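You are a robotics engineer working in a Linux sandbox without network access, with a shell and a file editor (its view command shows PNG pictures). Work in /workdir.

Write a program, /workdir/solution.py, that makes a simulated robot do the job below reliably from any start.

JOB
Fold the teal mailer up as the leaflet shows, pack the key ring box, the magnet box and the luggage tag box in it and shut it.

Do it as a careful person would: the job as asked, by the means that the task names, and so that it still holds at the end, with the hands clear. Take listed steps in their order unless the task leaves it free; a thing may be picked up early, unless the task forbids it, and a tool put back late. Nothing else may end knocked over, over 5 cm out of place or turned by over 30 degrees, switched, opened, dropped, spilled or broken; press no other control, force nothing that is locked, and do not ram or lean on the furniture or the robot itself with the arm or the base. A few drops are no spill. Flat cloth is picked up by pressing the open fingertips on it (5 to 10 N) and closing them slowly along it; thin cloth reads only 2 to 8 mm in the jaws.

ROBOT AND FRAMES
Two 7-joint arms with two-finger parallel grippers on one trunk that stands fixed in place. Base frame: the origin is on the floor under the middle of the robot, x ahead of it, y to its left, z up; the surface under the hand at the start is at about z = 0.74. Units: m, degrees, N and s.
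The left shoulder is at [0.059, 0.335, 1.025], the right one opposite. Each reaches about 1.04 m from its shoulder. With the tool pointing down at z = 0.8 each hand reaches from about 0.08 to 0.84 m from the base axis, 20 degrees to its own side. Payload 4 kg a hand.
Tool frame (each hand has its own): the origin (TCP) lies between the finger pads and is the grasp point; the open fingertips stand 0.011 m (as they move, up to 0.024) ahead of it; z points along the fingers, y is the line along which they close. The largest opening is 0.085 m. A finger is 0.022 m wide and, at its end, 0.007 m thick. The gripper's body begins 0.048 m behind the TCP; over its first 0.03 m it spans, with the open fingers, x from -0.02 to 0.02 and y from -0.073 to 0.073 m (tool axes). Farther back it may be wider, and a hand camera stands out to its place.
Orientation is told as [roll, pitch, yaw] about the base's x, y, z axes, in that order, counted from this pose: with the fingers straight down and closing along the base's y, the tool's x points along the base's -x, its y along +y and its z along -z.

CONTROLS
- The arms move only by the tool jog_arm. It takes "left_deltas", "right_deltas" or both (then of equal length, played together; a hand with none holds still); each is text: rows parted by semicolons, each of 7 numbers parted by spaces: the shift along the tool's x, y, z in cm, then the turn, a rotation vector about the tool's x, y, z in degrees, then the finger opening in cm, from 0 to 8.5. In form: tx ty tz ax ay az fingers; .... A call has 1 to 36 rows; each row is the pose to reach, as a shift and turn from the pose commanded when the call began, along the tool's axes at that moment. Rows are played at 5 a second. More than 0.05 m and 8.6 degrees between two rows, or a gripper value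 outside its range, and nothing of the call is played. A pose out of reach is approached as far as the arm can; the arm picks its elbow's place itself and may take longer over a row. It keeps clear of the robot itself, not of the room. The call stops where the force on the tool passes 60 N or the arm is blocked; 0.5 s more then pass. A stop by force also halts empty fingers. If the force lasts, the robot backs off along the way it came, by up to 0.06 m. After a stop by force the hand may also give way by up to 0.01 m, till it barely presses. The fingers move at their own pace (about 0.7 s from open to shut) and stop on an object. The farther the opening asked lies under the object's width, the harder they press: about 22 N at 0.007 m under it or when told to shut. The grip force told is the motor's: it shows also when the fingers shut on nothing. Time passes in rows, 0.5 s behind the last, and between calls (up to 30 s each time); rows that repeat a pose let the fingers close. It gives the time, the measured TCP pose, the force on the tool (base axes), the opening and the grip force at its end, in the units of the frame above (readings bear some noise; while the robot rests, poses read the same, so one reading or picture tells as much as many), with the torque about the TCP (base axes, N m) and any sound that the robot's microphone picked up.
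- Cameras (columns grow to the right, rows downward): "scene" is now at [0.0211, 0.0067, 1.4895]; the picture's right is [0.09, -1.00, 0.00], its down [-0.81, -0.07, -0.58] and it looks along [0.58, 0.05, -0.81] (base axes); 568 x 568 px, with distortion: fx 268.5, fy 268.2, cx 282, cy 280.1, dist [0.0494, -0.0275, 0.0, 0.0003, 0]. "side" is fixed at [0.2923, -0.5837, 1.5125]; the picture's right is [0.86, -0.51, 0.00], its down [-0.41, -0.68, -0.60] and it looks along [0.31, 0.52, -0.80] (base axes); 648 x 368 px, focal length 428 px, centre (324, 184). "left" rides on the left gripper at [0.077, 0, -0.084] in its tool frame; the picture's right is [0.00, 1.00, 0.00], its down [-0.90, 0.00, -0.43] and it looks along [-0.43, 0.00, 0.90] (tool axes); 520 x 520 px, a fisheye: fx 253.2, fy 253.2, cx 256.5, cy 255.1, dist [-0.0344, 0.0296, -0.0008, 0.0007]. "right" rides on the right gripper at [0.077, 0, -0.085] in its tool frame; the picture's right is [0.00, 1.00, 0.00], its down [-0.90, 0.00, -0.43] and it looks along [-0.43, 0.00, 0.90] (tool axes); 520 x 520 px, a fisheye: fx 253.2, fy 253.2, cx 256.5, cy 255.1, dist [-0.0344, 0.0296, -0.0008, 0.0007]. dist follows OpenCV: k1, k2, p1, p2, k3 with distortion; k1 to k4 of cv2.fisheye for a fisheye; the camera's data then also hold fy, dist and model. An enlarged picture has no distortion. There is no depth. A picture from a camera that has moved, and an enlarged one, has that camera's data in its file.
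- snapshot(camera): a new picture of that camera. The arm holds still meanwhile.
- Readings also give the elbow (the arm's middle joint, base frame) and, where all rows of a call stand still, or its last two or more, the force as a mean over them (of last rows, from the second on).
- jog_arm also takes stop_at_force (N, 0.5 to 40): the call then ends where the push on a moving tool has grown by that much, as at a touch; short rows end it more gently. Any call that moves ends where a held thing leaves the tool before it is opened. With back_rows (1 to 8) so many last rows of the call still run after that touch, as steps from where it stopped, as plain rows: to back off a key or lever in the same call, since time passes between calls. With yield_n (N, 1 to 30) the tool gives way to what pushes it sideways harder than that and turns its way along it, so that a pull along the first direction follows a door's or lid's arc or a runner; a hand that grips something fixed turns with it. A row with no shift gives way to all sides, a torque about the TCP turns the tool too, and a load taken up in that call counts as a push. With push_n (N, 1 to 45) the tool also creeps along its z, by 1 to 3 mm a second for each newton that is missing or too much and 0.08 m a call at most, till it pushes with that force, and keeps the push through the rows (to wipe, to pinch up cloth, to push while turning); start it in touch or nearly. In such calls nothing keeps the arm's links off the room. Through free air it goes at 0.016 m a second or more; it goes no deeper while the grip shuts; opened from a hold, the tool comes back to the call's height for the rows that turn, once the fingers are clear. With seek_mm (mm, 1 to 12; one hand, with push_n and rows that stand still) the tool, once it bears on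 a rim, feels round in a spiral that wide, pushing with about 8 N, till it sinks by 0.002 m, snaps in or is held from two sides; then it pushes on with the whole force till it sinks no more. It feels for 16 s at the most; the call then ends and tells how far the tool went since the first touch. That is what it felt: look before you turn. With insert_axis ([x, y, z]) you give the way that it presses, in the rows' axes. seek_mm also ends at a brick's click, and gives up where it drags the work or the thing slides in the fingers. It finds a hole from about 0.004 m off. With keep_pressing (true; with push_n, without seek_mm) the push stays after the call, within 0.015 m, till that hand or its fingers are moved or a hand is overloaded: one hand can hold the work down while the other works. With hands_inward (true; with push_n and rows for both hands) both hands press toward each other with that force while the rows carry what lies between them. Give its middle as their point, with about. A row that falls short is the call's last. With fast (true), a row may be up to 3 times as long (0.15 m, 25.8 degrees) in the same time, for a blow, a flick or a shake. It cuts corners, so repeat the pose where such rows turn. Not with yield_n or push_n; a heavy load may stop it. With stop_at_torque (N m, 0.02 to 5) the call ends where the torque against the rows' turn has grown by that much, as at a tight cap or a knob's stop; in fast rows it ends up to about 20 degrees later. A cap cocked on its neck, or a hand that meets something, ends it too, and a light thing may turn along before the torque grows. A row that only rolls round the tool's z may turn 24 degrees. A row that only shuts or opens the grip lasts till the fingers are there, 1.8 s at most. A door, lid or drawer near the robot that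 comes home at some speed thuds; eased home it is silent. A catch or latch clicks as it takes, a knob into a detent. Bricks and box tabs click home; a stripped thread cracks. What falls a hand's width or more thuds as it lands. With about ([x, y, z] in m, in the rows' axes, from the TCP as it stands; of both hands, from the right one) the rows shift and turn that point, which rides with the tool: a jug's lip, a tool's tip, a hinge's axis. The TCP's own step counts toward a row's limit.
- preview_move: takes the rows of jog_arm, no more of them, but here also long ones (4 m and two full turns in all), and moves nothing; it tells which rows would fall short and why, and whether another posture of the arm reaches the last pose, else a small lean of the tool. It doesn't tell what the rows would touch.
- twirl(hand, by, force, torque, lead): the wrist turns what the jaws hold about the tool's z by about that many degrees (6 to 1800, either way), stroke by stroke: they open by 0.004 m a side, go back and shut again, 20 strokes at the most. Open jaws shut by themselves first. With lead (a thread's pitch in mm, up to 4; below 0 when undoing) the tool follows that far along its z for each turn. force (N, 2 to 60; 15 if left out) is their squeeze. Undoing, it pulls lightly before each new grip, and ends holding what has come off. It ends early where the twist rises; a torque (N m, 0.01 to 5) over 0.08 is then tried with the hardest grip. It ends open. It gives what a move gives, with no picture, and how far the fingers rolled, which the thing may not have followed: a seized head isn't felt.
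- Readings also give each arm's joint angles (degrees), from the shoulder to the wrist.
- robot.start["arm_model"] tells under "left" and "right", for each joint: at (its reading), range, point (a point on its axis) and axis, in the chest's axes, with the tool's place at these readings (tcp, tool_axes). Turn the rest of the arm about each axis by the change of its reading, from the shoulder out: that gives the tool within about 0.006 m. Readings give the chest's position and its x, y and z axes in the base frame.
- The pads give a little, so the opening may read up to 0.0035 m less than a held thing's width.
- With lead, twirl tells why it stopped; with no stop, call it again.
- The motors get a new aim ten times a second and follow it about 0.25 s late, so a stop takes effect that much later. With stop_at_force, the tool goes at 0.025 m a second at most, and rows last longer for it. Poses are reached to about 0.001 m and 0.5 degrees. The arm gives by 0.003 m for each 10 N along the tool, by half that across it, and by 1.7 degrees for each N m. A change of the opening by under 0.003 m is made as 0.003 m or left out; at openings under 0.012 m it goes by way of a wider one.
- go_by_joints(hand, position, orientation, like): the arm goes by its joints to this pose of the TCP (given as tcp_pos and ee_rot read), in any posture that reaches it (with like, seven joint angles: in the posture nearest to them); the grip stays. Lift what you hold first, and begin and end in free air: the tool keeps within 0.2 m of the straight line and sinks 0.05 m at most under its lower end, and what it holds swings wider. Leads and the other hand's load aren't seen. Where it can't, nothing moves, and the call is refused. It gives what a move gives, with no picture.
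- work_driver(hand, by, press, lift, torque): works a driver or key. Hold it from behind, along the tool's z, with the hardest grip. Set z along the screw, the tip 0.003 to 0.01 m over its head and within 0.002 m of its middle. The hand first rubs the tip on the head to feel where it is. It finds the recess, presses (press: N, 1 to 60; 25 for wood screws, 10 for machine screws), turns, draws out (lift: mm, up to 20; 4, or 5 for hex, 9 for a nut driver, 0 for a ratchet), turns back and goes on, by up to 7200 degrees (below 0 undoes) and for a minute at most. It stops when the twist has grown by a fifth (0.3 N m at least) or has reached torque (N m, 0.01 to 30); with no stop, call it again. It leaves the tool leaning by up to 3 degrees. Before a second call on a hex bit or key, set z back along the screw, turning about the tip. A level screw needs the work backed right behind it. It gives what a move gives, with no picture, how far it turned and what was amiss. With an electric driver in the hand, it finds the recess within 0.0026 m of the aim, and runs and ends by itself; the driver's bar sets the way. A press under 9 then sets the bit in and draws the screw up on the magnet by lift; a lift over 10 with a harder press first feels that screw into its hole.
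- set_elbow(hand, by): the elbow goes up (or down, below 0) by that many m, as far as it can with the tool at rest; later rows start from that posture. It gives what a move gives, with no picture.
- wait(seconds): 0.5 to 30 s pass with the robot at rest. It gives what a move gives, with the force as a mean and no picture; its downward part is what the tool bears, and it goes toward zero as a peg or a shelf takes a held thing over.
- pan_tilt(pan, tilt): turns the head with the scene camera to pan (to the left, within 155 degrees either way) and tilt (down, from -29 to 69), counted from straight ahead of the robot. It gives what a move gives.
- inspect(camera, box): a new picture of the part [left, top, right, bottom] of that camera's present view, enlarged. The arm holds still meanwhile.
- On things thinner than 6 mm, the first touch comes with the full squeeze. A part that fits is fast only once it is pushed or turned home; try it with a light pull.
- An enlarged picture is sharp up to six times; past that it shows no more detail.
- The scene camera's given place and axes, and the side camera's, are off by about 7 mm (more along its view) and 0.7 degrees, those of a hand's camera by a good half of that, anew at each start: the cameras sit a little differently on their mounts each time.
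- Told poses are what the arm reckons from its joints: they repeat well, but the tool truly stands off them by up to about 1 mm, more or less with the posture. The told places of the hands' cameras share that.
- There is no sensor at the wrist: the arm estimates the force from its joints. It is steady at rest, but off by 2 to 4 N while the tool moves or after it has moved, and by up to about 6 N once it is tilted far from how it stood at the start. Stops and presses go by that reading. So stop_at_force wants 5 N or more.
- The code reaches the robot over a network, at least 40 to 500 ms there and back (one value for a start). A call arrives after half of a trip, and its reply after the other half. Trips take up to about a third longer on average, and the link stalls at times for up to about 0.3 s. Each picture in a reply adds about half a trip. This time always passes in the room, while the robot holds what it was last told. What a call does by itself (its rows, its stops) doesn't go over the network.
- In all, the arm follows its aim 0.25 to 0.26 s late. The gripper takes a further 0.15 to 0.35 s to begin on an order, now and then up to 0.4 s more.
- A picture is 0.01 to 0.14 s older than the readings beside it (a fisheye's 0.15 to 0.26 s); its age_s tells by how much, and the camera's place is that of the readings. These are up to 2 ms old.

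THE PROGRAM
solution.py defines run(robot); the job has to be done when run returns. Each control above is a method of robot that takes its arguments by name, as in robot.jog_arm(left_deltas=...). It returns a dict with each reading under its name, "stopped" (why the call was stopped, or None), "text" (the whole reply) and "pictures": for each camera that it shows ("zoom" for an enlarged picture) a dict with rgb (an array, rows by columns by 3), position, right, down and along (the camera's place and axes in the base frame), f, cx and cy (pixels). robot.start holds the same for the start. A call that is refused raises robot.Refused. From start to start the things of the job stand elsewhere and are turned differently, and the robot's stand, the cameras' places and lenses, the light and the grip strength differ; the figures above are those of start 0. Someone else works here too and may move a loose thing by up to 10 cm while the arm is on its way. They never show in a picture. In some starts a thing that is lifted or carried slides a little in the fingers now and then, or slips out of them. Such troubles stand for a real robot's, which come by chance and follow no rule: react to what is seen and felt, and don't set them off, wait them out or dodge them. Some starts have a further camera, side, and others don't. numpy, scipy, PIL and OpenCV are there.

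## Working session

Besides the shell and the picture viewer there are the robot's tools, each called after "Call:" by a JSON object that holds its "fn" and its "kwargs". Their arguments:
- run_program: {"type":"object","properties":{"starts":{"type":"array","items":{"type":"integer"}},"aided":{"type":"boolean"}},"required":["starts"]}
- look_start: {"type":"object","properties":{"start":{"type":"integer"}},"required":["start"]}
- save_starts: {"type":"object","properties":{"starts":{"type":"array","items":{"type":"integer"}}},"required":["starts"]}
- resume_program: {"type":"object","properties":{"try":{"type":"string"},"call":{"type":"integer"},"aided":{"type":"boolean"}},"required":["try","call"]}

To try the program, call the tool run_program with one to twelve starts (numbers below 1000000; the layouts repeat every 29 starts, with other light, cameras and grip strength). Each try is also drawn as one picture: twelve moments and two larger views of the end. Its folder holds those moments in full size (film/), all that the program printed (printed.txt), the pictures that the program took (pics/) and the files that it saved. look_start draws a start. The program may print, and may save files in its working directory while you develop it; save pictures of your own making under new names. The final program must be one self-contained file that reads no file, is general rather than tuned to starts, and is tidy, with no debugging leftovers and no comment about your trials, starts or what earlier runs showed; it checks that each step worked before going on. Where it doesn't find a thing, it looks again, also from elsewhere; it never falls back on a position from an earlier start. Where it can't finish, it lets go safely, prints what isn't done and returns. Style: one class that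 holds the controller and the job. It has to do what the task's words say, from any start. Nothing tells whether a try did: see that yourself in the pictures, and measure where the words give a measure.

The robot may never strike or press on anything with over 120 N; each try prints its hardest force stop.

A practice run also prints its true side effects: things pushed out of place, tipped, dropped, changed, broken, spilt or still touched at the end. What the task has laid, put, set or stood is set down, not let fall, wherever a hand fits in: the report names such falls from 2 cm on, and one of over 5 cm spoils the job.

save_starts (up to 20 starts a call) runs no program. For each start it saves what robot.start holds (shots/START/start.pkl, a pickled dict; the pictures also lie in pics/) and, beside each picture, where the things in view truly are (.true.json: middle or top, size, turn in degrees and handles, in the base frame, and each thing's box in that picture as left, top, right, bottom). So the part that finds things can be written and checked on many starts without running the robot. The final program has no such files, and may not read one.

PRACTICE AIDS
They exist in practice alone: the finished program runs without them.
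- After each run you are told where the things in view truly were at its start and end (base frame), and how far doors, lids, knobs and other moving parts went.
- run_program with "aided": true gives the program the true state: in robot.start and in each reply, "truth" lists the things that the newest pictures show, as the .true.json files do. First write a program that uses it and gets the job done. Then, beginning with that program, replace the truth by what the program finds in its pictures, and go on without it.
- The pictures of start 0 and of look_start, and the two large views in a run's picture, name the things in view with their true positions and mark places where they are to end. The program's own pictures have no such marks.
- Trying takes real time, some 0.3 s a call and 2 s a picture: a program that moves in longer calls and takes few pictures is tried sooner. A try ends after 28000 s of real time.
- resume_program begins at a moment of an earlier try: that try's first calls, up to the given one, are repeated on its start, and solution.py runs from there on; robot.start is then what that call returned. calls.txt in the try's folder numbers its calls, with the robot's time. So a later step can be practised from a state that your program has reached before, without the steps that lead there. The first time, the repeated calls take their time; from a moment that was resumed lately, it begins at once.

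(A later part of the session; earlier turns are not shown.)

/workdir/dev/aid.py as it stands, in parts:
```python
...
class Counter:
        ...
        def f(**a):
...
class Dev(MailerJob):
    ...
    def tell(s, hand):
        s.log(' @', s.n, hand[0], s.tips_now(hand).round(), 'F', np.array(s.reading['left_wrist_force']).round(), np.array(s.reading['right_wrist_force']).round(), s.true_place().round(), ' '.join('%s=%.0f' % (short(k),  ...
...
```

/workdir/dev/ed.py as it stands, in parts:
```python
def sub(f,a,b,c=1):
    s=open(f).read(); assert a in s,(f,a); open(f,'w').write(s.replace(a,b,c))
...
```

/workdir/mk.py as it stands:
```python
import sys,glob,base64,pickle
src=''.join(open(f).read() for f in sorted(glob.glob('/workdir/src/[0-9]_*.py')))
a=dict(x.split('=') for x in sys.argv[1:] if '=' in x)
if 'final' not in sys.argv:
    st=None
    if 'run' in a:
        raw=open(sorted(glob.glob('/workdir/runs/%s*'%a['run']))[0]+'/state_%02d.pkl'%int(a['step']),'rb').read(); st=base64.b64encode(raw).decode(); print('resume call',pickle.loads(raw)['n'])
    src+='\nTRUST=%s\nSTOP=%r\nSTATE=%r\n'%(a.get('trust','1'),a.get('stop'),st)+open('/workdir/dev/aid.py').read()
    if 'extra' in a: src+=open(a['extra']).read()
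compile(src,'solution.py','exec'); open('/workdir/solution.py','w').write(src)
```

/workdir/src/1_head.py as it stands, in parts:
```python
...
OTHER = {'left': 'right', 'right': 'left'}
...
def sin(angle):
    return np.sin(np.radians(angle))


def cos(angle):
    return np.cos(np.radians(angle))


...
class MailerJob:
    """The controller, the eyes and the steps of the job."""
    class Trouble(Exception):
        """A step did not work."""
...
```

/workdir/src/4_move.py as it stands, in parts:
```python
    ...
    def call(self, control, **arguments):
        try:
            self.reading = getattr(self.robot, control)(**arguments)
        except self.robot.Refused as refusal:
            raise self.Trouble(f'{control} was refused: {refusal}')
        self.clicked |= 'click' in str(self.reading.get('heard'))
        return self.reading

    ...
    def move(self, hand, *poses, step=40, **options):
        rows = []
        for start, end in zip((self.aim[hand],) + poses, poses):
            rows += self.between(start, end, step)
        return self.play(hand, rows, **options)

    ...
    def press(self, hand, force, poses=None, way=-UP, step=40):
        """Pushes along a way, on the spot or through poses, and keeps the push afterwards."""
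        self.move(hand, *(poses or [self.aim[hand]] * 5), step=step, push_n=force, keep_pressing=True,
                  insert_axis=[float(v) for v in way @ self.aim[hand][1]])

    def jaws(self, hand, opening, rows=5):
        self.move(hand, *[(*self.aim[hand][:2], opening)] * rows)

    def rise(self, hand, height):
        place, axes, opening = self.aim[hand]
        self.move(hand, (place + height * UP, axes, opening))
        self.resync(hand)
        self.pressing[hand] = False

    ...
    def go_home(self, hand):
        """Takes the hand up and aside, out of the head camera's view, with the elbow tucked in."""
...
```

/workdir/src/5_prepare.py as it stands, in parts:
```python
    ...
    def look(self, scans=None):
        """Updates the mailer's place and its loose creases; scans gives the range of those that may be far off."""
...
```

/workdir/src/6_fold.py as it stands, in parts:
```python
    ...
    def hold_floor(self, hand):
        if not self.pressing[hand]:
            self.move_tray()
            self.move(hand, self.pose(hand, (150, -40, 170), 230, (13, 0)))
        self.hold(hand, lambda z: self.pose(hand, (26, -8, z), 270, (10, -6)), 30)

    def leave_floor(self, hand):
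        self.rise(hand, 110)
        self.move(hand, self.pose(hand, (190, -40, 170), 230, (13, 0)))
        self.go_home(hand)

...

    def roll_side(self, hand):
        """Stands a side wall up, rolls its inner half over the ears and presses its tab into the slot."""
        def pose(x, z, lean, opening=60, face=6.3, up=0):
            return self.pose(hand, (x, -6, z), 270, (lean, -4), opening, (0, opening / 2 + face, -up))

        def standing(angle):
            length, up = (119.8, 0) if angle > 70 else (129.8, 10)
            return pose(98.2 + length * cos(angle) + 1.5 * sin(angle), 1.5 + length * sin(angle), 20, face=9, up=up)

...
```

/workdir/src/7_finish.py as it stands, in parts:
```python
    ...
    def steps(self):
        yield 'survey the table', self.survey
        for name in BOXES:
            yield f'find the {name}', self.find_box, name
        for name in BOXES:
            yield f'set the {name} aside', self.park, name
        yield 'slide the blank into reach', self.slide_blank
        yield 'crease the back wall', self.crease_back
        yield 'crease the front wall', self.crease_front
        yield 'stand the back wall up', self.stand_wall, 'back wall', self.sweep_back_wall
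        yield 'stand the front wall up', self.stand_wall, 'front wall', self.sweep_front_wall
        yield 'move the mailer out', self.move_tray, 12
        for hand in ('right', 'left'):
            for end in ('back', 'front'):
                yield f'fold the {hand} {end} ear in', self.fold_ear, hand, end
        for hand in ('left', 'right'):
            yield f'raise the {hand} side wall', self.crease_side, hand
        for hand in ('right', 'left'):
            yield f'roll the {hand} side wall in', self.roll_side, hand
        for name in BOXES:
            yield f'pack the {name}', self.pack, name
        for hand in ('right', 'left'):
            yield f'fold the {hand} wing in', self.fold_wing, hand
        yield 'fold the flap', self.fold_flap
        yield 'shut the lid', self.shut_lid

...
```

```bash
cd /workdir && cat dev/ed.py && cat > /tmp/e.py <<'EOF'
from ed import *
s=open(F).read()
i=s.index('    def roll_side(self, hand):')
s=s[:i]+'''    def square_walls(self):
        """Pushes the front and back walls upright again, which lowers their ears under the side walls' tops."""
        def before(y, z):
            return self.pose('right', (70, y, z), 270, (25, -6), offset=(-11, 0, 0))

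        def behind(y, z):
            return self.pose('right', (45 + 0.4 * (z - 205), y, z), 180, (20, 0))

        self.hold_floor('left')
        for _ in range(2):
            for crease, pose, start, end, z in (('front wall', before, -85, -49.5, 52),
                                                ('back wall', behind, 88 + 219 * cos(self.folds['back wall']), 46, 205)):
                if self.folds[crease] < 85:
                    self.move('right', self.pose('right', (200, start, z + 90), 225, (15, 0)), pose(start, z + 50),
                              pose(start, z))
                    self.move('right', pose(end, z), step=5)
                    self.call('wait', seconds=3)
                    self.move('right', pose(start, z), pose(start, z + 50), step=15)
                    self.go_home('right')
                    self.folds[crease] = 86
                    self.look({crease: (66, 96)})

    def roll_side(self, hand):
        """Stands a side wall up, rolls its inner half over the ears and presses its tab home with the palm."""
        def pose(x, z, lean, opening=60, face=6.3, up=0, bow=0):
            return self.pose(hand, (x, -17 + 36 * bow, z), 270, (lean, -4 - 31 * bow), opening, (11, opening / 2 + face, -up))

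        def standing(angle):
            length, up = (119.8, 0) if angle > 70 else (129.8, 10)
            return pose(98.2 + length * cos(angle) + 1.5 * sin(angle), 1.5 + length * sin(angle), 20, face=9, up=up)

        def tipping(angle):
            return pose(98.2 + 54 * cos(angle) + 2 * sin(angle), 64.6 + 54 * sin(angle) - 2 * cos(angle),
                        20 - (angle - 90) / 18, bow=(angle - 90) / 90)

        def hanging(angle):
            x = 91.4 - 42 * cos(angle) - 1.5 * sin(angle)
            return pose(x, 64.6 - 42 * sin(angle) + 1.5 * cos(angle), max(0, 15 - angle / 2), 100.5 - x, 0, bow=1)

        self.hold_floor(OTHER[hand])
        self.look({f'{hand} outer wall': (20, 90)})
        self.move(hand, pose(250, 160, 20), pose(235, 50, 20, up=10), *[standing(a) for a in range(22, 91, 4)])
        self.move(hand, *[tipping(a) for a in range(90, 181, 6)], step=10)
        self.leave_floor(OTHER[hand])
        self.clicked = False
        self.move(hand, *[hanging(a) for a in range(0, 91, 6)], step=10)
        for force, opening in ((20, 11), (35, 11), (42, 8)):
            if not self.clicked:
                self.jaws(hand, opening)
                self.press(hand, force, [self.aim[hand]] * 8)
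        self.jaws(hand, 30)
        self.rise(hand, 90)
        self.move(hand, self.pose(hand, (190, -40, 170), 230, opening=30))
        self.go_home(hand)
        if not self.clicked:
            raise self.Trouble(f'the {hand} tab did not click')
        locked = ['front wall', 'back wall'] * (hand == 'left') + [
            f'{hand} {part}' for part in ('outer wall', 'wall top', 'inner wall', 'front ear', 'back ear')]
        self.folds.update(dict.fromkeys(['front wall', 'back wall'] + locked, 90.0))
        self.loose = [crease for crease in self.loose if crease not in locked]
'''
open(F,'w').write(s)
sub(N,"""        for hand in ('right', 'left'):
            yield f'roll the""","""        yield 'square the walls', self.square_walls
        for hand in ('right', 'left'):
            yield f'roll the""")
EOF
PYTHONPATH=dev python3 /tmp/e.py
cat > dev/x1.py <<'EOF'
def steps(s):
    L=list(MailerJob.steps(s))
    def ch(f,*a):
        s.chunk=6; f(*a); s.chunk=0
    L[19]=('square',ch,s.square_walls); L[20]=('roll r',ch,s.roll_side,'right'); return L[:22]
Dev.steps=steps
Dev.insist=lambda s,w,f,*a: (f(*a),True)[1]
EOF
python3 mk.py run=046_start1 step=19 extra=dev/x1.py
```

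```text
def sub(f,a,b,c=1):
    s=open(f).read(); assert a in s,(f,a); open(f,'w').write(s.replace(a,b,c))
def between(f,a,b,new):
    s=open(f).read(); i=s.index(a); k=s.index(b,i); open(f,'w').write(s[:i]+new+s[k:])
H,S,B,M,P,F,N=['/workdir/src/%s.py'%n for n in('1_head','2_see','3_boxes','4_move','5_prepare','6_fold','7_finish')]
A='/workdir/dev/aid.py'
resume call 300
```

Call:
{"fn": "resume_program", "kwargs": {"try": "046_start1", "call": 300, "aided": true}}

```text
start 1: the program ran to its end; ended at 872 s after 64 calls; force stops 0; side effects: none; picture: runs/049_start1/film.png
truly, at the start (base frame, m): teal mailer middle [0.402, 0.045, 0.741], turned -101.0 degrees; key ring box middle [0.577, 0.301, 0.748], turned 62.0 degrees; teal mailer inside top [0.406, 0.044, 0.743], turned -101.0 degrees; magnet box middle [0.615, -0.296, 0.748], turned 54.0 degrees; luggage tag box middle [0.392, 0.361, 0.748], turned 160.0 degrees; teal mailer right lid wing middle [0.543, -0.095, 0.741], turned to 0.0 degrees (shut 90.0, open 0.0); teal mailer left inner wall middle [0.441, 0.24, 0.741], turned to -0.0 degrees (shut 90.0, open 0.0); teal mailer left wall top middle [0.434, 0.207, 0.741], turned to -0.0 degrees (shut 90.0, open 0.0); teal mailer right back ear middle [0.46, -0.086, 0.741], turned to 0.0 degrees (shut 90.0, open 0.0); teal mailer left outer wall middle [0.427, 0.172, 0.741], turned to -0.0 degrees (shut 90.0, open 0.0); teal mailer lid middle [0.564, 0.013, 0.741], turned to -0.0 degrees (shut 90.0, open 0.0); teal mailer left back ear middle [0.505, 0.144, 0.741], turned to 0.0 degrees (shut 90.0, open 0.0); teal mailer back wall middle [0.484, 0.029, 0.741], turned to -0.0 degrees (shut 90.0, open 0.0); teal mailer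 tuck flap middle [0.64, -0.002, 0.741], turned to -0.0 degrees (shut 90.0, open 0.0); teal mailer left front ear middle [0.345, 0.176, 0.741], turned to -0.0 degrees (shut 90.0, open 0.0); teal mailer right outer wall middle [0.377, -0.083, 0.741], turned to -0.0 degrees (shut 90.0, open 0.0)
truly, at the end (base frame, m): teal mailer middle [0.493, -0.054, 0.741], turned -89.0 degrees; key ring box middle [0.574, 0.318, 0.748], turned 0.0 degrees; teal mailer inside top [0.497, -0.054, 0.743], turned -89.0 degrees; magnet box middle [0.62, -0.416, 0.748], turned 0.0 degrees; luggage tag box middle [0.392, 0.361, 0.748], turned 160.0 degrees; teal mailer right lid wing middle [0.546, -0.164, 0.854], turned to -0.0 degrees (shut 90.0, open 0.0); teal mailer right wall top middle [0.494, -0.15, 0.806], turned to 70.1 degrees (shut 90.0, open 0.0); teal mailer tuck flap middle [0.543, -0.054, 0.932], turned to 1.1 degrees (shut 90.0, open 0.0); teal mailer right front ear middle [0.462, -0.15, 0.774], turned to 89.4 degrees (shut 90.0, open 0.0); teal mailer left inner wall middle [0.49, 0.124, 0.802], turned to 0.9 degrees (shut 90.0, open 0.0); teal mailer right outer wall middle [0.494, -0.153, 0.773], turned to 89.8 degrees (shut 90.0, open 0.0); teal mailer right inner wall middle [0.494, -0.145, 0.776], turned to 107.6 degrees (shut 90.0, open 0.0); teal mailer right back ear middle [0.523, -0.149, 0.772], turned to 89.5 degrees (shut 90.0, open 0.0); teal mailer left wall top middle [0.49, 0.097, 0.781], turned to 0.8 degrees (shut 90.0, open 0.0); teal mailer left lid wing middle [0.543, 0.056, 0.854], turned to -0.3 degrees (shut 90.0, open 0.0); teal mailer lid middle [0.544, -0.054, 0.854], turned to 1.1 degrees (shut 90.0, open 0.0)
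truly, parts that move: teal mailer right lid wing turns from 90 (shut) to 0 (open) degrees: 0 at the start, 0 to 0.2 on the way, -0 at the end; teal mailer left inner wall turns from 90 (shut) to 0 (open) degrees: -0 at the start, -0 to 6.6 on the way, 0.9 at the end; teal mailer left wall top turns from 90 (shut) to 0 (open) degrees: -0 at the start, -0.1 to 7.3 on the way, 0.8 at the end; teal mailer right back ear turns from 90 (shut) to 0 (open) degrees: 0 at the start, -21.3 to 147 on the way, 89.5 at the end; teal mailer left outer wall turns from 90 (shut) to 0 (open) degrees: -0 at the start, -0 to 83.6 on the way, 37.8 at the end; teal mailer lid turns from 90 (shut) to 0 (open) degrees: -0 at the start, -0 to 3.4 on the way, 1.1 at the end; teal mailer left back ear turns from 90 (shut) to 0 (open) degrees: 0 at the start, -21.3 to 147.6 on the way, 86.2 at the end; teal mailer back wall turns from 90 (shut) to 0 (open) degrees: -0 at the start, -0 to 92.7 on the way, 89.4 at the end
<run_path>.MailerJob.Trouble: the right tab did not click
```

```bash
cd /workdir && cut -c1-220 runs/049_start1/log.txt | grep -v "^!! CRASH\|^  File\|^    [a-zA-Z^~]"
```

```text
== 19 square (call 300)
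 look 301 x1 [493. -52. -90.] err [-1.   1.4  0. ] q 0.98 {} tilt 0 | bw=81 fw=75 lbe=86 lfe=90 low=38 rbe=86 rfe=91
   302 jog right tip [201.6 -83.9 141.3] F [-1.4 -1.1 -0.5] w 0.0 q [-24  20 -29 117  -7  45 137]  
 @ 302 r [202. -84. 141.] F [-6.  8. 28.] [-1. -1. -0.] [493. -52. -90.] bw=81 fw=75 lbe=86 lfe=90 low=38 rbe=86 rfe=91
   303 jog right tip [ 72.  -94.2  99.4] F [-0.4 -0.5 -1.6] w 0.0 q [-24  32 -50 128   8  17 155]  
 @ 303 r [ 72. -94.  99.] F [-7.  9. 29.] [-0. -0. -2.] [493. -52. -90.] bw=81 fw=75 lbe=86 lfe=90 low=38 rbe=86 rfe=91
   304 jog right tip [ 72.3 -93.6  50.4] F [ 1.   0.  -0.5] w 0.0 q [-18  38 -41 130  12   7 154]  
 @ 304 r [ 72. -94.  50.] F [-7.  8. 29.] [ 1.  0. -0.] [493. -52. -90.] bw=81 fw=75 lbe=86 lfe=90 low=38 rfe=91 row=38
   305 jog right tip [ 71.9 -67.5  50.2] F [-2.   1.2 -0.1] w 0.0 q [-18  40 -41 125  13  11 154]  
 @ 305 r [ 72. -67.  50.] F [-7.  8. 29.] [-2.  1. -0.] [493. -52. -90.] bw=81 fw=86 lbe=86 lfe=90 low=38 rbe=86 rfe=91 row=38
   306 jog right tip [ 71.6 -60.6  49.8] F [-4.8  0.6  0.9] w 0.0 q [-18  40 -42 124  13  12 154]  
 @ 306 r [ 72. -61.  50.] F [-6.  8. 29.] [-5.  1.  1.] [493. -52. -90.] bw=81 fw=93 lbe=86 lfe=90 low=38 rbe=86 rfe=91 row=38
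   308 jog right tip [ 71.9 -95.6  87. ] F [-0.3 -0.2  0.6] w 0.0 q [-23  34 -49 128  12  14 152]  
 @ 308 r [ 72. -96.  87.] F [-6.  8. 29.] [-0. -0.  1.] [494. -52. -90.] bw=81 fw=84 lbe=86 lfe=90 low=38 rbe=86 rfe=91 row=38
   309 jog right tip [ 71.7 -95.1 100.2] F [ 0.3  0.4 -1.9] w 0.0 q [-25  32 -51 128  11  17 152]  
 @ 309 r [ 72. -95. 100.] F [-6.  8. 30.] [ 0.  0. -2.] [494. -52. -90.] bw=81 fw=84 lbe=86 lfe=90 low=38 rbe=86 rfe=91
   310 jog right tip [ 70.9 -95.  236.4] F [ 0.1 -2.2 -1. ] w 0.0 q [-47  20 -75 114   0  44 156]  
 @ 310 r [ 71. -95. 236.] F [-6.  8. 29.] [ 0. -2. -1.] [494. -52. -90.] bw=81 fw=84 lbe=86 lfe=90 low=38 rbe=86 rfe=91
   311 go_ right tip [ 289.1 -142.3  315.3] F [-1.6  0.  -1.1] w 0.0 q [-37  -2 -33 102  -1  80  94]  
 look 312 x1 [494. -52. -90.] err [-1.7  1.   0.2] q 0.99 {'fw': (83, 84)} tilt 0 | bw=81 fw=84 lbe=86 lfe=90 low=38 rbe=86 rfe=91 row=38
   313 jog right tip [213.4  84.  297.3] F [-0.7  1.3 -0.2] w 0.0 q [-22  33 -40  67   8  83 116]  
 @ 313 r [213.  84. 297.] F [-6.  8. 29.] [-1.  1. -0.] [494. -52. -90.] bw=81 fw=84 lbe=86 lfe=90 low=38 rbe=86 rfe=91
   314 jog right tip [ 89.1 121.3 262.3] F [ 0.1  0.4 -0.5] w 0.0 q [ -7  40 -32  61   2  78  79]  
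 @ 314 r [ 89. 121. 262.] F [-6.  8. 29.] [ 0.  0. -0.] [494. -53. -90.] bw=81 fw=84 lbe=86 lfe=90 low=38 rbe=86 rfe=91
   315 jog right tip [ 46.4 121.7 205.6] F [ 0.  -0.5 -1. ] w 0.0 q [ -3  43 -30  67   1  68  71]  
 @ 315 r [ 46. 122. 206.] F [-6.  8. 29.] [ 0. -0. -1.] [494. -53. -90.] bw=81 fw=84 lbe=86 lfe=90 low=38 rbe=86 rfe=91
   316 jog right tip [ 45.9  91.6 204.9] F [-0.5 -0.6 -0.1] w 0.0 q [ -4  39 -31  74   0  64  70]  
 @ 316 r [ 46.  92. 205.] F [-6.  8. 29.] [-0. -1. -0.] [494. -53. -90.] bw=83 fw=84 lbe=86 lfe=90 low=38 rbe=86 rfe=91
   317 jog right tip [ 45.5  62.3 205.8] F [-1.  -1.2 -1.1] w 0.0 q [ -5  35 -32  81  -1  60  70]  
 @ 317 r [ 46.  62. 206.] F [-6.  7. 28.] [-1. -1. -1.] [494. -53. -90.] bw=91 fw=84 lbe=86 lfe=90 low=38 rfe=91
   318 jog right tip [ 45.9  46.9 206. ] F [ 0.8 -0.3 -1.4] w 0.0 q [ -6  34 -32  84  -2  59  70]  
 @ 318 r [ 46.  47. 206.] F [-6.  8. 28.] [ 1. -0. -1.] [494. -53. -90.] bw=93 fw=84 lbe=88 lfe=90 low=38 l=3 rfe=91
   320 jog right tip [ 50.3 121.2 218. ] F [ 0.4 -0.7 -1. ] w 0.0 q [ -3  42 -30  66   1  69  71]  
 @ 320 r [ 50. 121. 218.] F [-6.  7. 28.] [ 0. -1. -1.] [494. -53. -90.] bw=91 fw=84 lbe=86 lfe=90 low=38 rbe=86 rfe=91
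   321 jog right tip [ 66.4 121.9 254.8] F [ 0.  -2.3 -1.2] w 0.0 q [ -4  40 -31  62   0  75  71]  
 @ 321 r [ 66. 122. 255.] F [-6.  7. 28.] [ 0. -2. -1.] [494. -53. -90.] bw=91 fw=84 lbe=86 lfe=90 low=38 rbe=86 rfe=91
   322 go_ right tip [ 288.9 -143.8  315.5] F [-1.  -1.1 -0.9] w 0.0 q [-25  -2 -22 102  -1  80  94]  
 look 323 x1 [494. -53. -90.] err [-1.2  1.9  0.4] q 0.98 {'bw': (93, 91)} tilt 0 | bw=91 fw=84 lbe=86 lfe=90 low=38 rbe=86 rfe=91 row=38
   324 jog right tip [201.  -84.5 142.1] F [ 0.3  0.  -0.7] w 0.0 q [-23  20 -28 116  -8  45 138]  
 @ 324 r [201. -84. 142.] F [-6.  8. 30.] [ 0.  0. -1.] [494. -53. -90.] bw=91 fw=84 lbe=86 lfe=90 low=38 rbe=86 rfe=91
   325 jog right tip [ 70.3 -95.4 100.7] F [ 0.5 -1.  -0.7] w 0.0 q [-25  32 -50 127   8  17 155]  
 @ 325 r [ 70. -95. 101.] F [-6.  8. 30.] [ 0. -1. -1.] [494. -53. -90.] bw=91 fw=84 lbe=86 lfe=90 low=38 rbe=86 rfe=91
   326 jog right tip [ 70.8 -95.7  50.1] F [ 0.  -0.9 -0.6] w 0.0 q [-18  38 -41 130  12   7 154]  
 @ 326 r [ 71. -96.  50.] F [-6.  8. 30.] [ 0. -1. -1.] [494. -53. -90.] bw=91 fw=84 lbe=86 lfe=90 low=38 rfe=91 row=38
   327 jog right tip [ 71.  -69.2  50.3] F [-0.3 -0.9 -0.8] w 0.0 q [-18  40 -42 125  13  11 155]  
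 @ 327 r [ 71. -69.  50.] F [-6.  8. 30.] [-0. -1. -1.] [494. -53. -90.] bw=91 fw=84 lbe=86 lfe=90 low=38 rbe=86 rfe=91 row=38
   328 jog right tip [ 70.9 -61.   50.8] F [-2.6 -1.7  0.2] w 0.0 q [-18  40 -42 124  13  12 155]  
 @ 328 r [ 71. -61.  51.] F [-6.  8. 30.] [-3. -2.  0.] [494. -53. -90.] bw=91 fw=93 lbe=86 lfe=90 low=38 rbe=86 rfe=91 row=38
   330 jog right tip [ 70.6 -95.2  87.9] F [ 0.5  0.3 -1.9] w 0.0 q [-23  34 -49 128  12  15 152]  
 @ 330 r [ 71. -95.  88.] F [-6.  7. 30.] [ 0.  0. -2.] [494. -53. -90.] bw=91 fw=84 lbe=86 lfe=90 low=38 rbe=86 rfe=91
   331 jog right tip [ 71.  -95.6 100.3] F [ 0.2  0.2 -2.9] w 0.0 q [-25  32 -51 127  11  17 152]  
 @ 331 r [ 71. -96. 100.] F [-6.  7. 30.] [ 0.  0. -3.] [494. -53. -90.] bw=91 fw=84 lbe=86 lfe=90 low=38 rbe=86 rfe=91
   332 jog right tip [ 70.3 -95.2 237.8] F [-0.4 -1.  -2. ] w 0.0 q [-47  20 -75 114   0  44 156]  
 @ 332 r [ 70. -95. 238.] F [-5.  7. 29.] [-0. -1. -2.] [494. -53. -90.] bw=91 fw=84 lbe=86 lfe=90 low=38 rbe=86 rfe=91
   333 go_ right tip [ 288.  -144.2  316.1] F [-0.9  0.8  1.2] w 0.0 q [-34  -2 -29 102  -1  80  95]  
 look 334 x1 [494. -53. -90.] err [-0.9  1.5  0.4] q 0.98 {'fw': (82, 84)} tilt 0 | bw=91 fw=84 lbe=86 lfe=90 low=38 rbe=86 rfe=91 row=38
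== 20 roll r (call 334)
 look 335 x1 [494. -53. -90.] err [-0.9  1.6  0.4] q 0.98 {} tilt 0 | bw=91 fw=84 lbe=86 lfe=90 low=38 rbe=86 rfe=91 row=38
 look 336 x1 [494. -53. -90.] err [-0.9  1.6  0.4] q 0.98 {} tilt 0 | bw=91 fw=84 lbe=86 lfe=90 low=38 rbe=86 rfe=91 row=38
   337 jog right tip [287.2 -74.5 233.9] F [-0.4 -1.2  0.2] w 60.0 q [-36   9 -28 109  -6  58 145]  
 @ 337 r [287. -75. 234.] F [-6.  7. 31.] [-0. -1.  0.] [494. -53. -90.] bw=91 fw=84 lbe=86 lfe=90 low=38 rbe=86 rfe=91
   338 jog right tip [285.7  -6.3 148.2] F [-0.5 -1.3 -0.7] w 60.0 q [-52  39 -56 103  14  51 175]  
 @ 338 r [286.  -6. 148.] F [-6.  7. 30.] [-0. -1. -1.] [494. -53. -90.] bw=91 fw=84 lbe=86 lfe=90 low=38 rbe=86 rfe=91
   339 jog right tip [251.2  -6.7  36. ] F [-0.5 -0.7 -1.4] w 60.0 q [-46  53 -54 111  37  36 156]  
 @ 339 r [251.  -7.  36.] F [-6.  7. 30.] [-0. -1. -1.] [494. -53. -90.] bw=91 fw=84 lbe=86 lfe=90 low=38 rfe=91
   340 jog right tip [218.   -5.7  78.2] F [-0.2 -2.2 -0.9] w 60.0 q [-44  48 -59 110  33  39 153]  
 @ 340 r [218.  -6.  78.] F [-6.  7. 29.] [-0. -2. -1.] [494. -53. -90.] bw=90 fw=84 lbe=86 lfe=90 low=38 row=52
   341 jog right tip [171.6  -6.4 103.4] F [-0.3 -1.  -1.6] w 60.0 q [-39  45 -60 109  31  40 148]  
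 @ 341 r [172.  -6. 103.] F [-6.  6. 30.] [-0. -1. -2.] [494. -53. -90.] bw=90 fw=84 lbe=86 lfe=90 low=38 riw=3 row=72 rwt=4
   342 jog right tip [138.1  -6.4 107.9] F [ 0.1 -1.3 -1. ] w 60.0 q [-34  44 -59 109  30  39 144]  
 @ 342 r [138.  -6. 108.] F [-6.  6. 30.] [ 0. -1. -1.] [494. -53. -90.] bw=90 fw=84 lbe=86 lfe=90 low=38 rbe=89 rfe=91 riw=4 row=86 rwt=5
   343 jog right tip [110.1   6.4 102.8] F [-0.7 -2.2 -1.2] w 60.0 q [-24  37 -50 117  38  22 132]  
 @ 343 r [110.   6. 103.] F [-6.  6. 29.] [-1. -2. -1.] [494. -53. -90.] bw=90 fw=84 lbe=86 lfe=90 low=38 rbe=90 rfe=91 riw=13 row=90 rwt=16
   344 jog right tip [87.1 20.8 82.4] F [-0.4 -0.9 -0.6] w 60.0 q [ 17  29  -2 128  43 -10 118]  
 @ 344 r [87. 21. 82.] F [-6.  6. 30.] [-0. -1. -1.] [494. -53. -90.] bw=90 fw=84 lbe=86 lfe=90 low=38 rbe=90 rfe=91 riw=12 row=90 rwt=54
   345 jog right tip [82.5 30.  63.4] F [ 0.6  1.  -0.6] w 60.5 q [ 38  36  21 134  24 -29 130]  
 @ 345 r [82. 30. 63.] F [-6.  6. 29.] [ 1.  1. -1.] [494. -53. -90.] bw=90 fw=84 lbe=86 lfe=90 low=38 rbe=90 rfe=91 riw=11 row=90 rwt=82
   346 jog left tip [-28.3 -11.2  96.2] F [-1.2  1.9 -0.1] w 0.0 q [ 15  42 -37  93  30  44 118]  
 @ 346 l [-28. -11.  96.] F [-1.  2. -0.] [ 2.  1. -2.] [494. -53. -90.] bw=90 fw=84 rbe=90 rfe=91 riw=10 row=90 rwt=83
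   347 jog left tip [-190.8  -40.4  169.5] F [-1.7  1.2  0.2] w 0.0 q [-13  27 -41 104   7  50 111]  
 @ 347 l [-191.  -40.  170.] F [-2.  1.  0.] [ 1.  1. -2.] [494. -53. -90.] bw=90 fw=84 rbe=90 rfe=91 riw=9 row=90 rwt=84
   348 jog left tip [-190.8  -40.7  236.1] F [-1.7  0.9 -1.4] w 0.0 q [-14  21 -42  96   3  61 113]  
 @ 348 l [-191.  -41.  236.] F [-2.  1. -1.] [ 1.  1. -2.] [494. -53. -90.] bw=90 fw=84 lbe=86 rbe=90 rfe=91 riw=9 row=90 rwt=84
   349 go_ left tip [-392.8 -140.1  316.3] F [-0.6  0.3 -0.6] w 0.0 q [-30  -2 -26 102  -1  80  94]  
   350 jog right tip [79.8 27.6 51.1] F [-0.3  0.7  0.5] w 46.7 q [ 62  40  36 128   9 -12 133]  
 @ 350 r [80. 28. 51.] F [-1.  1. -1.] [-0.  1.  0.] [494. -53. -90.] bw=90 fw=84 lbe=86 rbe=89 rfe=91 riw=26 row=89 rwt=92
   351 jog right tip [88.3 27.5 31.5] F [-0.7  0.9 -1.9] w 28.0 q [ 60  43  35 130   9 -16 132]  
 @ 351 r [88. 27. 31.] F [-1.  1. -1.] [-1.  1. -2.] [494. -53. -89.] bw=89 fw=84 lbe=86 rbe=89 rfe=90 riw=62 row=89 rwt=93
   352 jog right tip [94.8 27.8 31.1] F [-2.   2.1  5.7] w 14.4 q [ 58  43  34 131  10 -18 132]  
 @ 352 r [95. 28. 31.] F [-1.  1. -1.] [-2.  2.  6.] [494. -53. -89.] bw=89 fw=84 lbe=86 rbe=89 rfe=89 riw=100 row=89 rwt=73
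   353 jog right tip [95.  27.7 31. ] F [-0.3  3.1  5.6] w 14.1 q [ 59  43  35 131  10 -18 133]  
 @ 353 r [95. 28. 31.] F [-1.  0. -1.] [-0.  3.  6.] [494. -53. -89.] bw=89 fw=84 lbe=86 rbe=89 rfe=89 riw=101 row=89 rwt=72
   354 jog right tip [94.7 28.9 24. ] F [-3.3  1.2 15.6] w 14.4 q [ 59  44  35 131   9 -20 132]  
   355 jog right tip [94.8 29.2 21.5] F [-1.5  0.9 12.9] w 14.1 q [ 59  45  35 131   9 -20 132]  
 @ 355 r [95. 29. 22.] F [-1.  1. -1.] [-2.  1. 13.] [494. -53. -89.] bw=89 fw=84 lbe=86 rbe=89 rfe=89 riw=104 row=90 rwt=71
   356 jog right tip [95.6 28.  13.6] F [-6.  -3.  35.6] w 12.5 q [ 58  46  34 130  10 -20 131]  
   357 jog right tip [95.7 27.9 13.3] F [-6.8 -3.1 35.5] w 12.0 q [ 58  46  34 130  10 -20 131]  
 @ 357 r [96. 28. 13.] F [-1.  0. -1.] [-7. -3. 36.] [493. -53. -89.] bw=89 fw=84 lbe=86 rbe=90 rfe=90 riw=107 row=90 rwt=70
   358 jog right tip [95.8 27.6 12.5] F [-7.8 -2.7 42.4] w 11.5 q [ 57  45  33 130  10 -18 131]  
   359 jog right tip [95.3 27.5 13.2] F [-6.1 -0.9 41.1] w 30.1 q [ 57  45  33 130  11 -19 131]  
 @ 359 r [95. 28. 13.] F [-0.  0. -1.] [-6. -1. 41.] [493. -53. -89.] bw=89 fw=84 lbe=86 rbe=90 rfe=90 riw=106 row=90 rwt=71
   360 jog right tip [95.9 24.9 83. ] F [-0.3  1.2 -2.9] w 30.1 q [ 62  34  39 130  12  -8 133]  
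 @ 360 r [96. 25. 83.] F [-2.  0. -1.] [-0.  1. -3.] [493. -54. -89.] bw=89 fw=84 lbe=86 rbe=90 rfe=89 riw=108 row=90 rwt=70
   361 jog right tip [177.9 -31.1 157.6] F [-1.4 -0.6 -1.3] w 30.1 q [ 32  20  21 109  -6  48 137]  
 @ 361 r [178. -31. 158.] F [-2.  0. -1.] [-1. -1. -1.] [493. -54. -89.] bw=89 fw=84 rbe=90 rfe=89 riw=108 row=90 rwt=70
   362 jog right tip [190.1 -39.7 169.8] F [ 0.  -0.8 -1.8] w 30.1 q [ 28  20  22 105  -9  56 137]  
 @ 362 r [190. -40. 170.] F [-2.  1. -1.] [ 0. -1. -2.] [493. -54. -89.] bw=89 fw=84 rbe=90 rfe=89 riw=108 row=90 rwt=70
   363 jog right tip [190.5 -40.2 236.6] F [ 0.1 -2.1 -1.5] w 30.1 q [ 29  16  21  98  -6  68 135]  
 @ 363 r [190. -40. 237.] F [-2.  1. -0.] [ 0. -2. -2.] [493. -54. -89.] bw=89 fw=84 rbe=90 rfe=89 riw=108 row=90 rwt=70
   364 go_ right tip [ 287.6 -145.3  315.9] F [-1.4  1.  -0.3] w 30.1 q [-27  -2 -24 102  -1  80  94]  
           ~~~~~~~~^^^^^^^
                                 ~^^^^
               ~^^^^
<run_path>.MailerJob.Trouble: the right tab did not click

END bw=89 fw=84 lbe=86 lfe=90 low=38 rbe=90 rfe=89 riw=108 row=90 rwt=70 {'krb': [-371, 87, 8, 89, 0], 'mb': [364, 121, 8, 89, 0], 'ltb': [-417, -94, 8, 69, 0]} sim 872 s real 177 calls 364
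```

```bash
cd /workdir && cat > /tmp/e.py <<'EOF'
from ed import *
sub(F,"""            x = 91.4 - 42 * cos(angle) - 1.5 * sin(angle)
            return pose(x, 64.6 - 42 * sin(angle) + 1.5 * cos(angle), max(0, 15 - angle / 2), 100.5 - x, 0, bow=1)
""","""            x = 91.4 - 50 * cos(angle) - 1.5 * sin(angle)
            return pose(x, 64.6 - 50 * sin(angle) + 1.5 * cos(angle), max(0, 15 - angle / 2), 100.5 - x, 0, bow=1)
""")
sub(F,"""        for force, opening in ((20, 11), (35, 11), (42, 8)):
            if not self.clicked:
                self.jaws(hand, opening)
""","""        for force, opening in ((15, 0), (30, 0), (42, 10)):
            if not self.clicked:
                self.jaws(hand, opening)
""")
sub(F,"self.folds[crease] < 85:\n                    self.move","self.folds[crease] < 82:\n                    self.move")
EOF
PYTHONPATH=dev python3 /tmp/e.py
cat > dev/x1.py <<'EOF'
def steps(s):
    L=list(MailerJob.steps(s))
    def ch(f,*a):
        s.chunk=6; f(*a); s.chunk=0
    L[20]=('roll r',ch,s.roll_side,'right');L[21]=('roll l',ch,s.roll_side,'left'); return L[:22]
Dev.steps=steps
def press(s,h,*a,**k):
    MailerJob.press(s,h,*a,**k); s.tell(h)
Dev.press=press
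Dev.insist=lambda s,w,f,*a: (f(*a),True)[1]
EOF
python3 mk.py run=046_start1 step=19 extra=dev/x1.py
```

```text
resume call 300
```

Call:
{"fn": "resume_program", "kwargs": {"try": "046_start1", "call": 300, "aided": true}}

```text
start 1: the program ran to its end; ended at 902 s after 78 calls; force stops 0; side effects: none; picture: runs/050_start1/film.png
truly, at the start (base frame, m): teal mailer middle [0.402, 0.045, 0.741], turned -101.0 degrees; key ring box middle [0.577, 0.301, 0.748], turned 62.0 degrees; teal mailer inside top [0.406, 0.044, 0.743], turned -101.0 degrees; magnet box middle [0.615, -0.296, 0.748], turned 54.0 degrees; luggage tag box middle [0.392, 0.361, 0.748], turned 160.0 degrees; teal mailer right lid wing middle [0.543, -0.095, 0.741], turned to 0.0 degrees (shut 90.0, open 0.0); teal mailer left inner wall middle [0.441, 0.24, 0.741], turned to -0.0 degrees (shut 90.0, open 0.0); teal mailer left wall top middle [0.434, 0.207, 0.741], turned to -0.0 degrees (shut 90.0, open 0.0); teal mailer right back ear middle [0.46, -0.086, 0.741], turned to 0.0 degrees (shut 90.0, open 0.0); teal mailer left outer wall middle [0.427, 0.172, 0.741], turned to -0.0 degrees (shut 90.0, open 0.0); teal mailer lid middle [0.564, 0.013, 0.741], turned to -0.0 degrees (shut 90.0, open 0.0); teal mailer left back ear middle [0.505, 0.144, 0.741], turned to 0.0 degrees (shut 90.0, open 0.0); teal mailer back wall middle [0.484, 0.029, 0.741], turned to -0.0 degrees (shut 90.0, open 0.0); teal mailer tuck flap middle [0.64, -0.002, 0.741], turned to -0.0 degrees (shut 90.0, open 0.0); teal mailer left front ear middle [0.345, 0.176, 0.741], turned to -0.0 degrees (shut 90.0, open 0.0); teal mailer right outer wall middle [0.377, -0.083, 0.741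], turned to -0.0 degrees (shut 90.0, open 0.0)
truly, at the end (base frame, m): teal mailer middle [0.497, -0.051, 0.741], turned -89.0 degrees; key ring box middle [0.574, 0.318, 0.748], turned 0.0 degrees; teal mailer inside top [0.501, -0.051, 0.743], turned -89.0 degrees; magnet box middle [0.62, -0.416, 0.748], turned 0.0 degrees; luggage tag box middle [0.392, 0.361, 0.748], turned 160.0 degrees; teal mailer right lid wing middle [0.551, -0.16, 0.854], turned to -0.0 degrees (shut 90.0, open 0.0); teal mailer right wall top middle [0.498, -0.146, 0.804], turned to 94.1 degrees (shut 90.0, open 0.0); teal mailer tuck flap middle [0.548, -0.05, 0.932], turned to 1.1 degrees (shut 90.0, open 0.0); teal mailer right front ear middle [0.469, -0.147, 0.772], turned to 89.4 degrees (shut 90.0, open 0.0); teal mailer right outer wall middle [0.499, -0.15, 0.773], turned to 89.6 degrees (shut 90.0, open 0.0); teal mailer right inner wall middle [0.498, -0.142, 0.773], turned to 85.2 degrees (shut 90.0, open 0.0); teal mailer right back ear middle [0.528, -0.146, 0.772], turned to 89.4 degrees (shut 90.0, open 0.0); teal mailer left lid wing middle [0.547, 0.06, 0.854], turned to -0.3 degrees (shut 90.0, open 0.0); teal mailer lid middle [0.549, -0.05, 0.854], turned to 0.9 degrees (shut 90.0, open 0.0); teal mailer left wall top middle [0.495, 0.044, 0.804], turned to 94.1 degrees (shut 90.0, open 0.0); teal mailer front wall middle [0.445, -0.052, 0.773], turned to 89.3 degrees (shut 90.0, open 0.0)
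truly, parts that move: teal mailer right lid wing turns from 90 (shut) to 0 (open) degrees: 0 at the start, 0 to 0 on the way, -0 at the end; teal mailer left inner wall turns from 90 (shut) to 0 (open) degrees: -0 at the start, -0 to 109.5 on the way, 85.2 at the end; teal mailer left wall top turns from 90 (shut) to 0 (open) degrees: -0 at the start, -0 to 98.5 on the way, 94.1 at the end; teal mailer right back ear turns from 90 (shut) to 0 (open) degrees: 0 at the start, 0 to 90.1 on the way, 89.4 at the end; teal mailer left outer wall turns from 90 (shut) to 0 (open) degrees: -0 at the start, -0 to 90.4 on the way, 89.6 at the end; teal mailer lid turns from 90 (shut) to 0 (open) degrees: -0 at the start, -0 to 4.3 on the way, 0.9 at the end; teal mailer left back ear turns from 90 (shut) to 0 (open) degrees: 0 at the start, 0 to 90 on the way, 89.4 at the end; teal mailer back wall turns from 90 (shut) to 0 (open) degrees: -0 at the start, -0 to 92.7 on the way, 89.5 at the end
```

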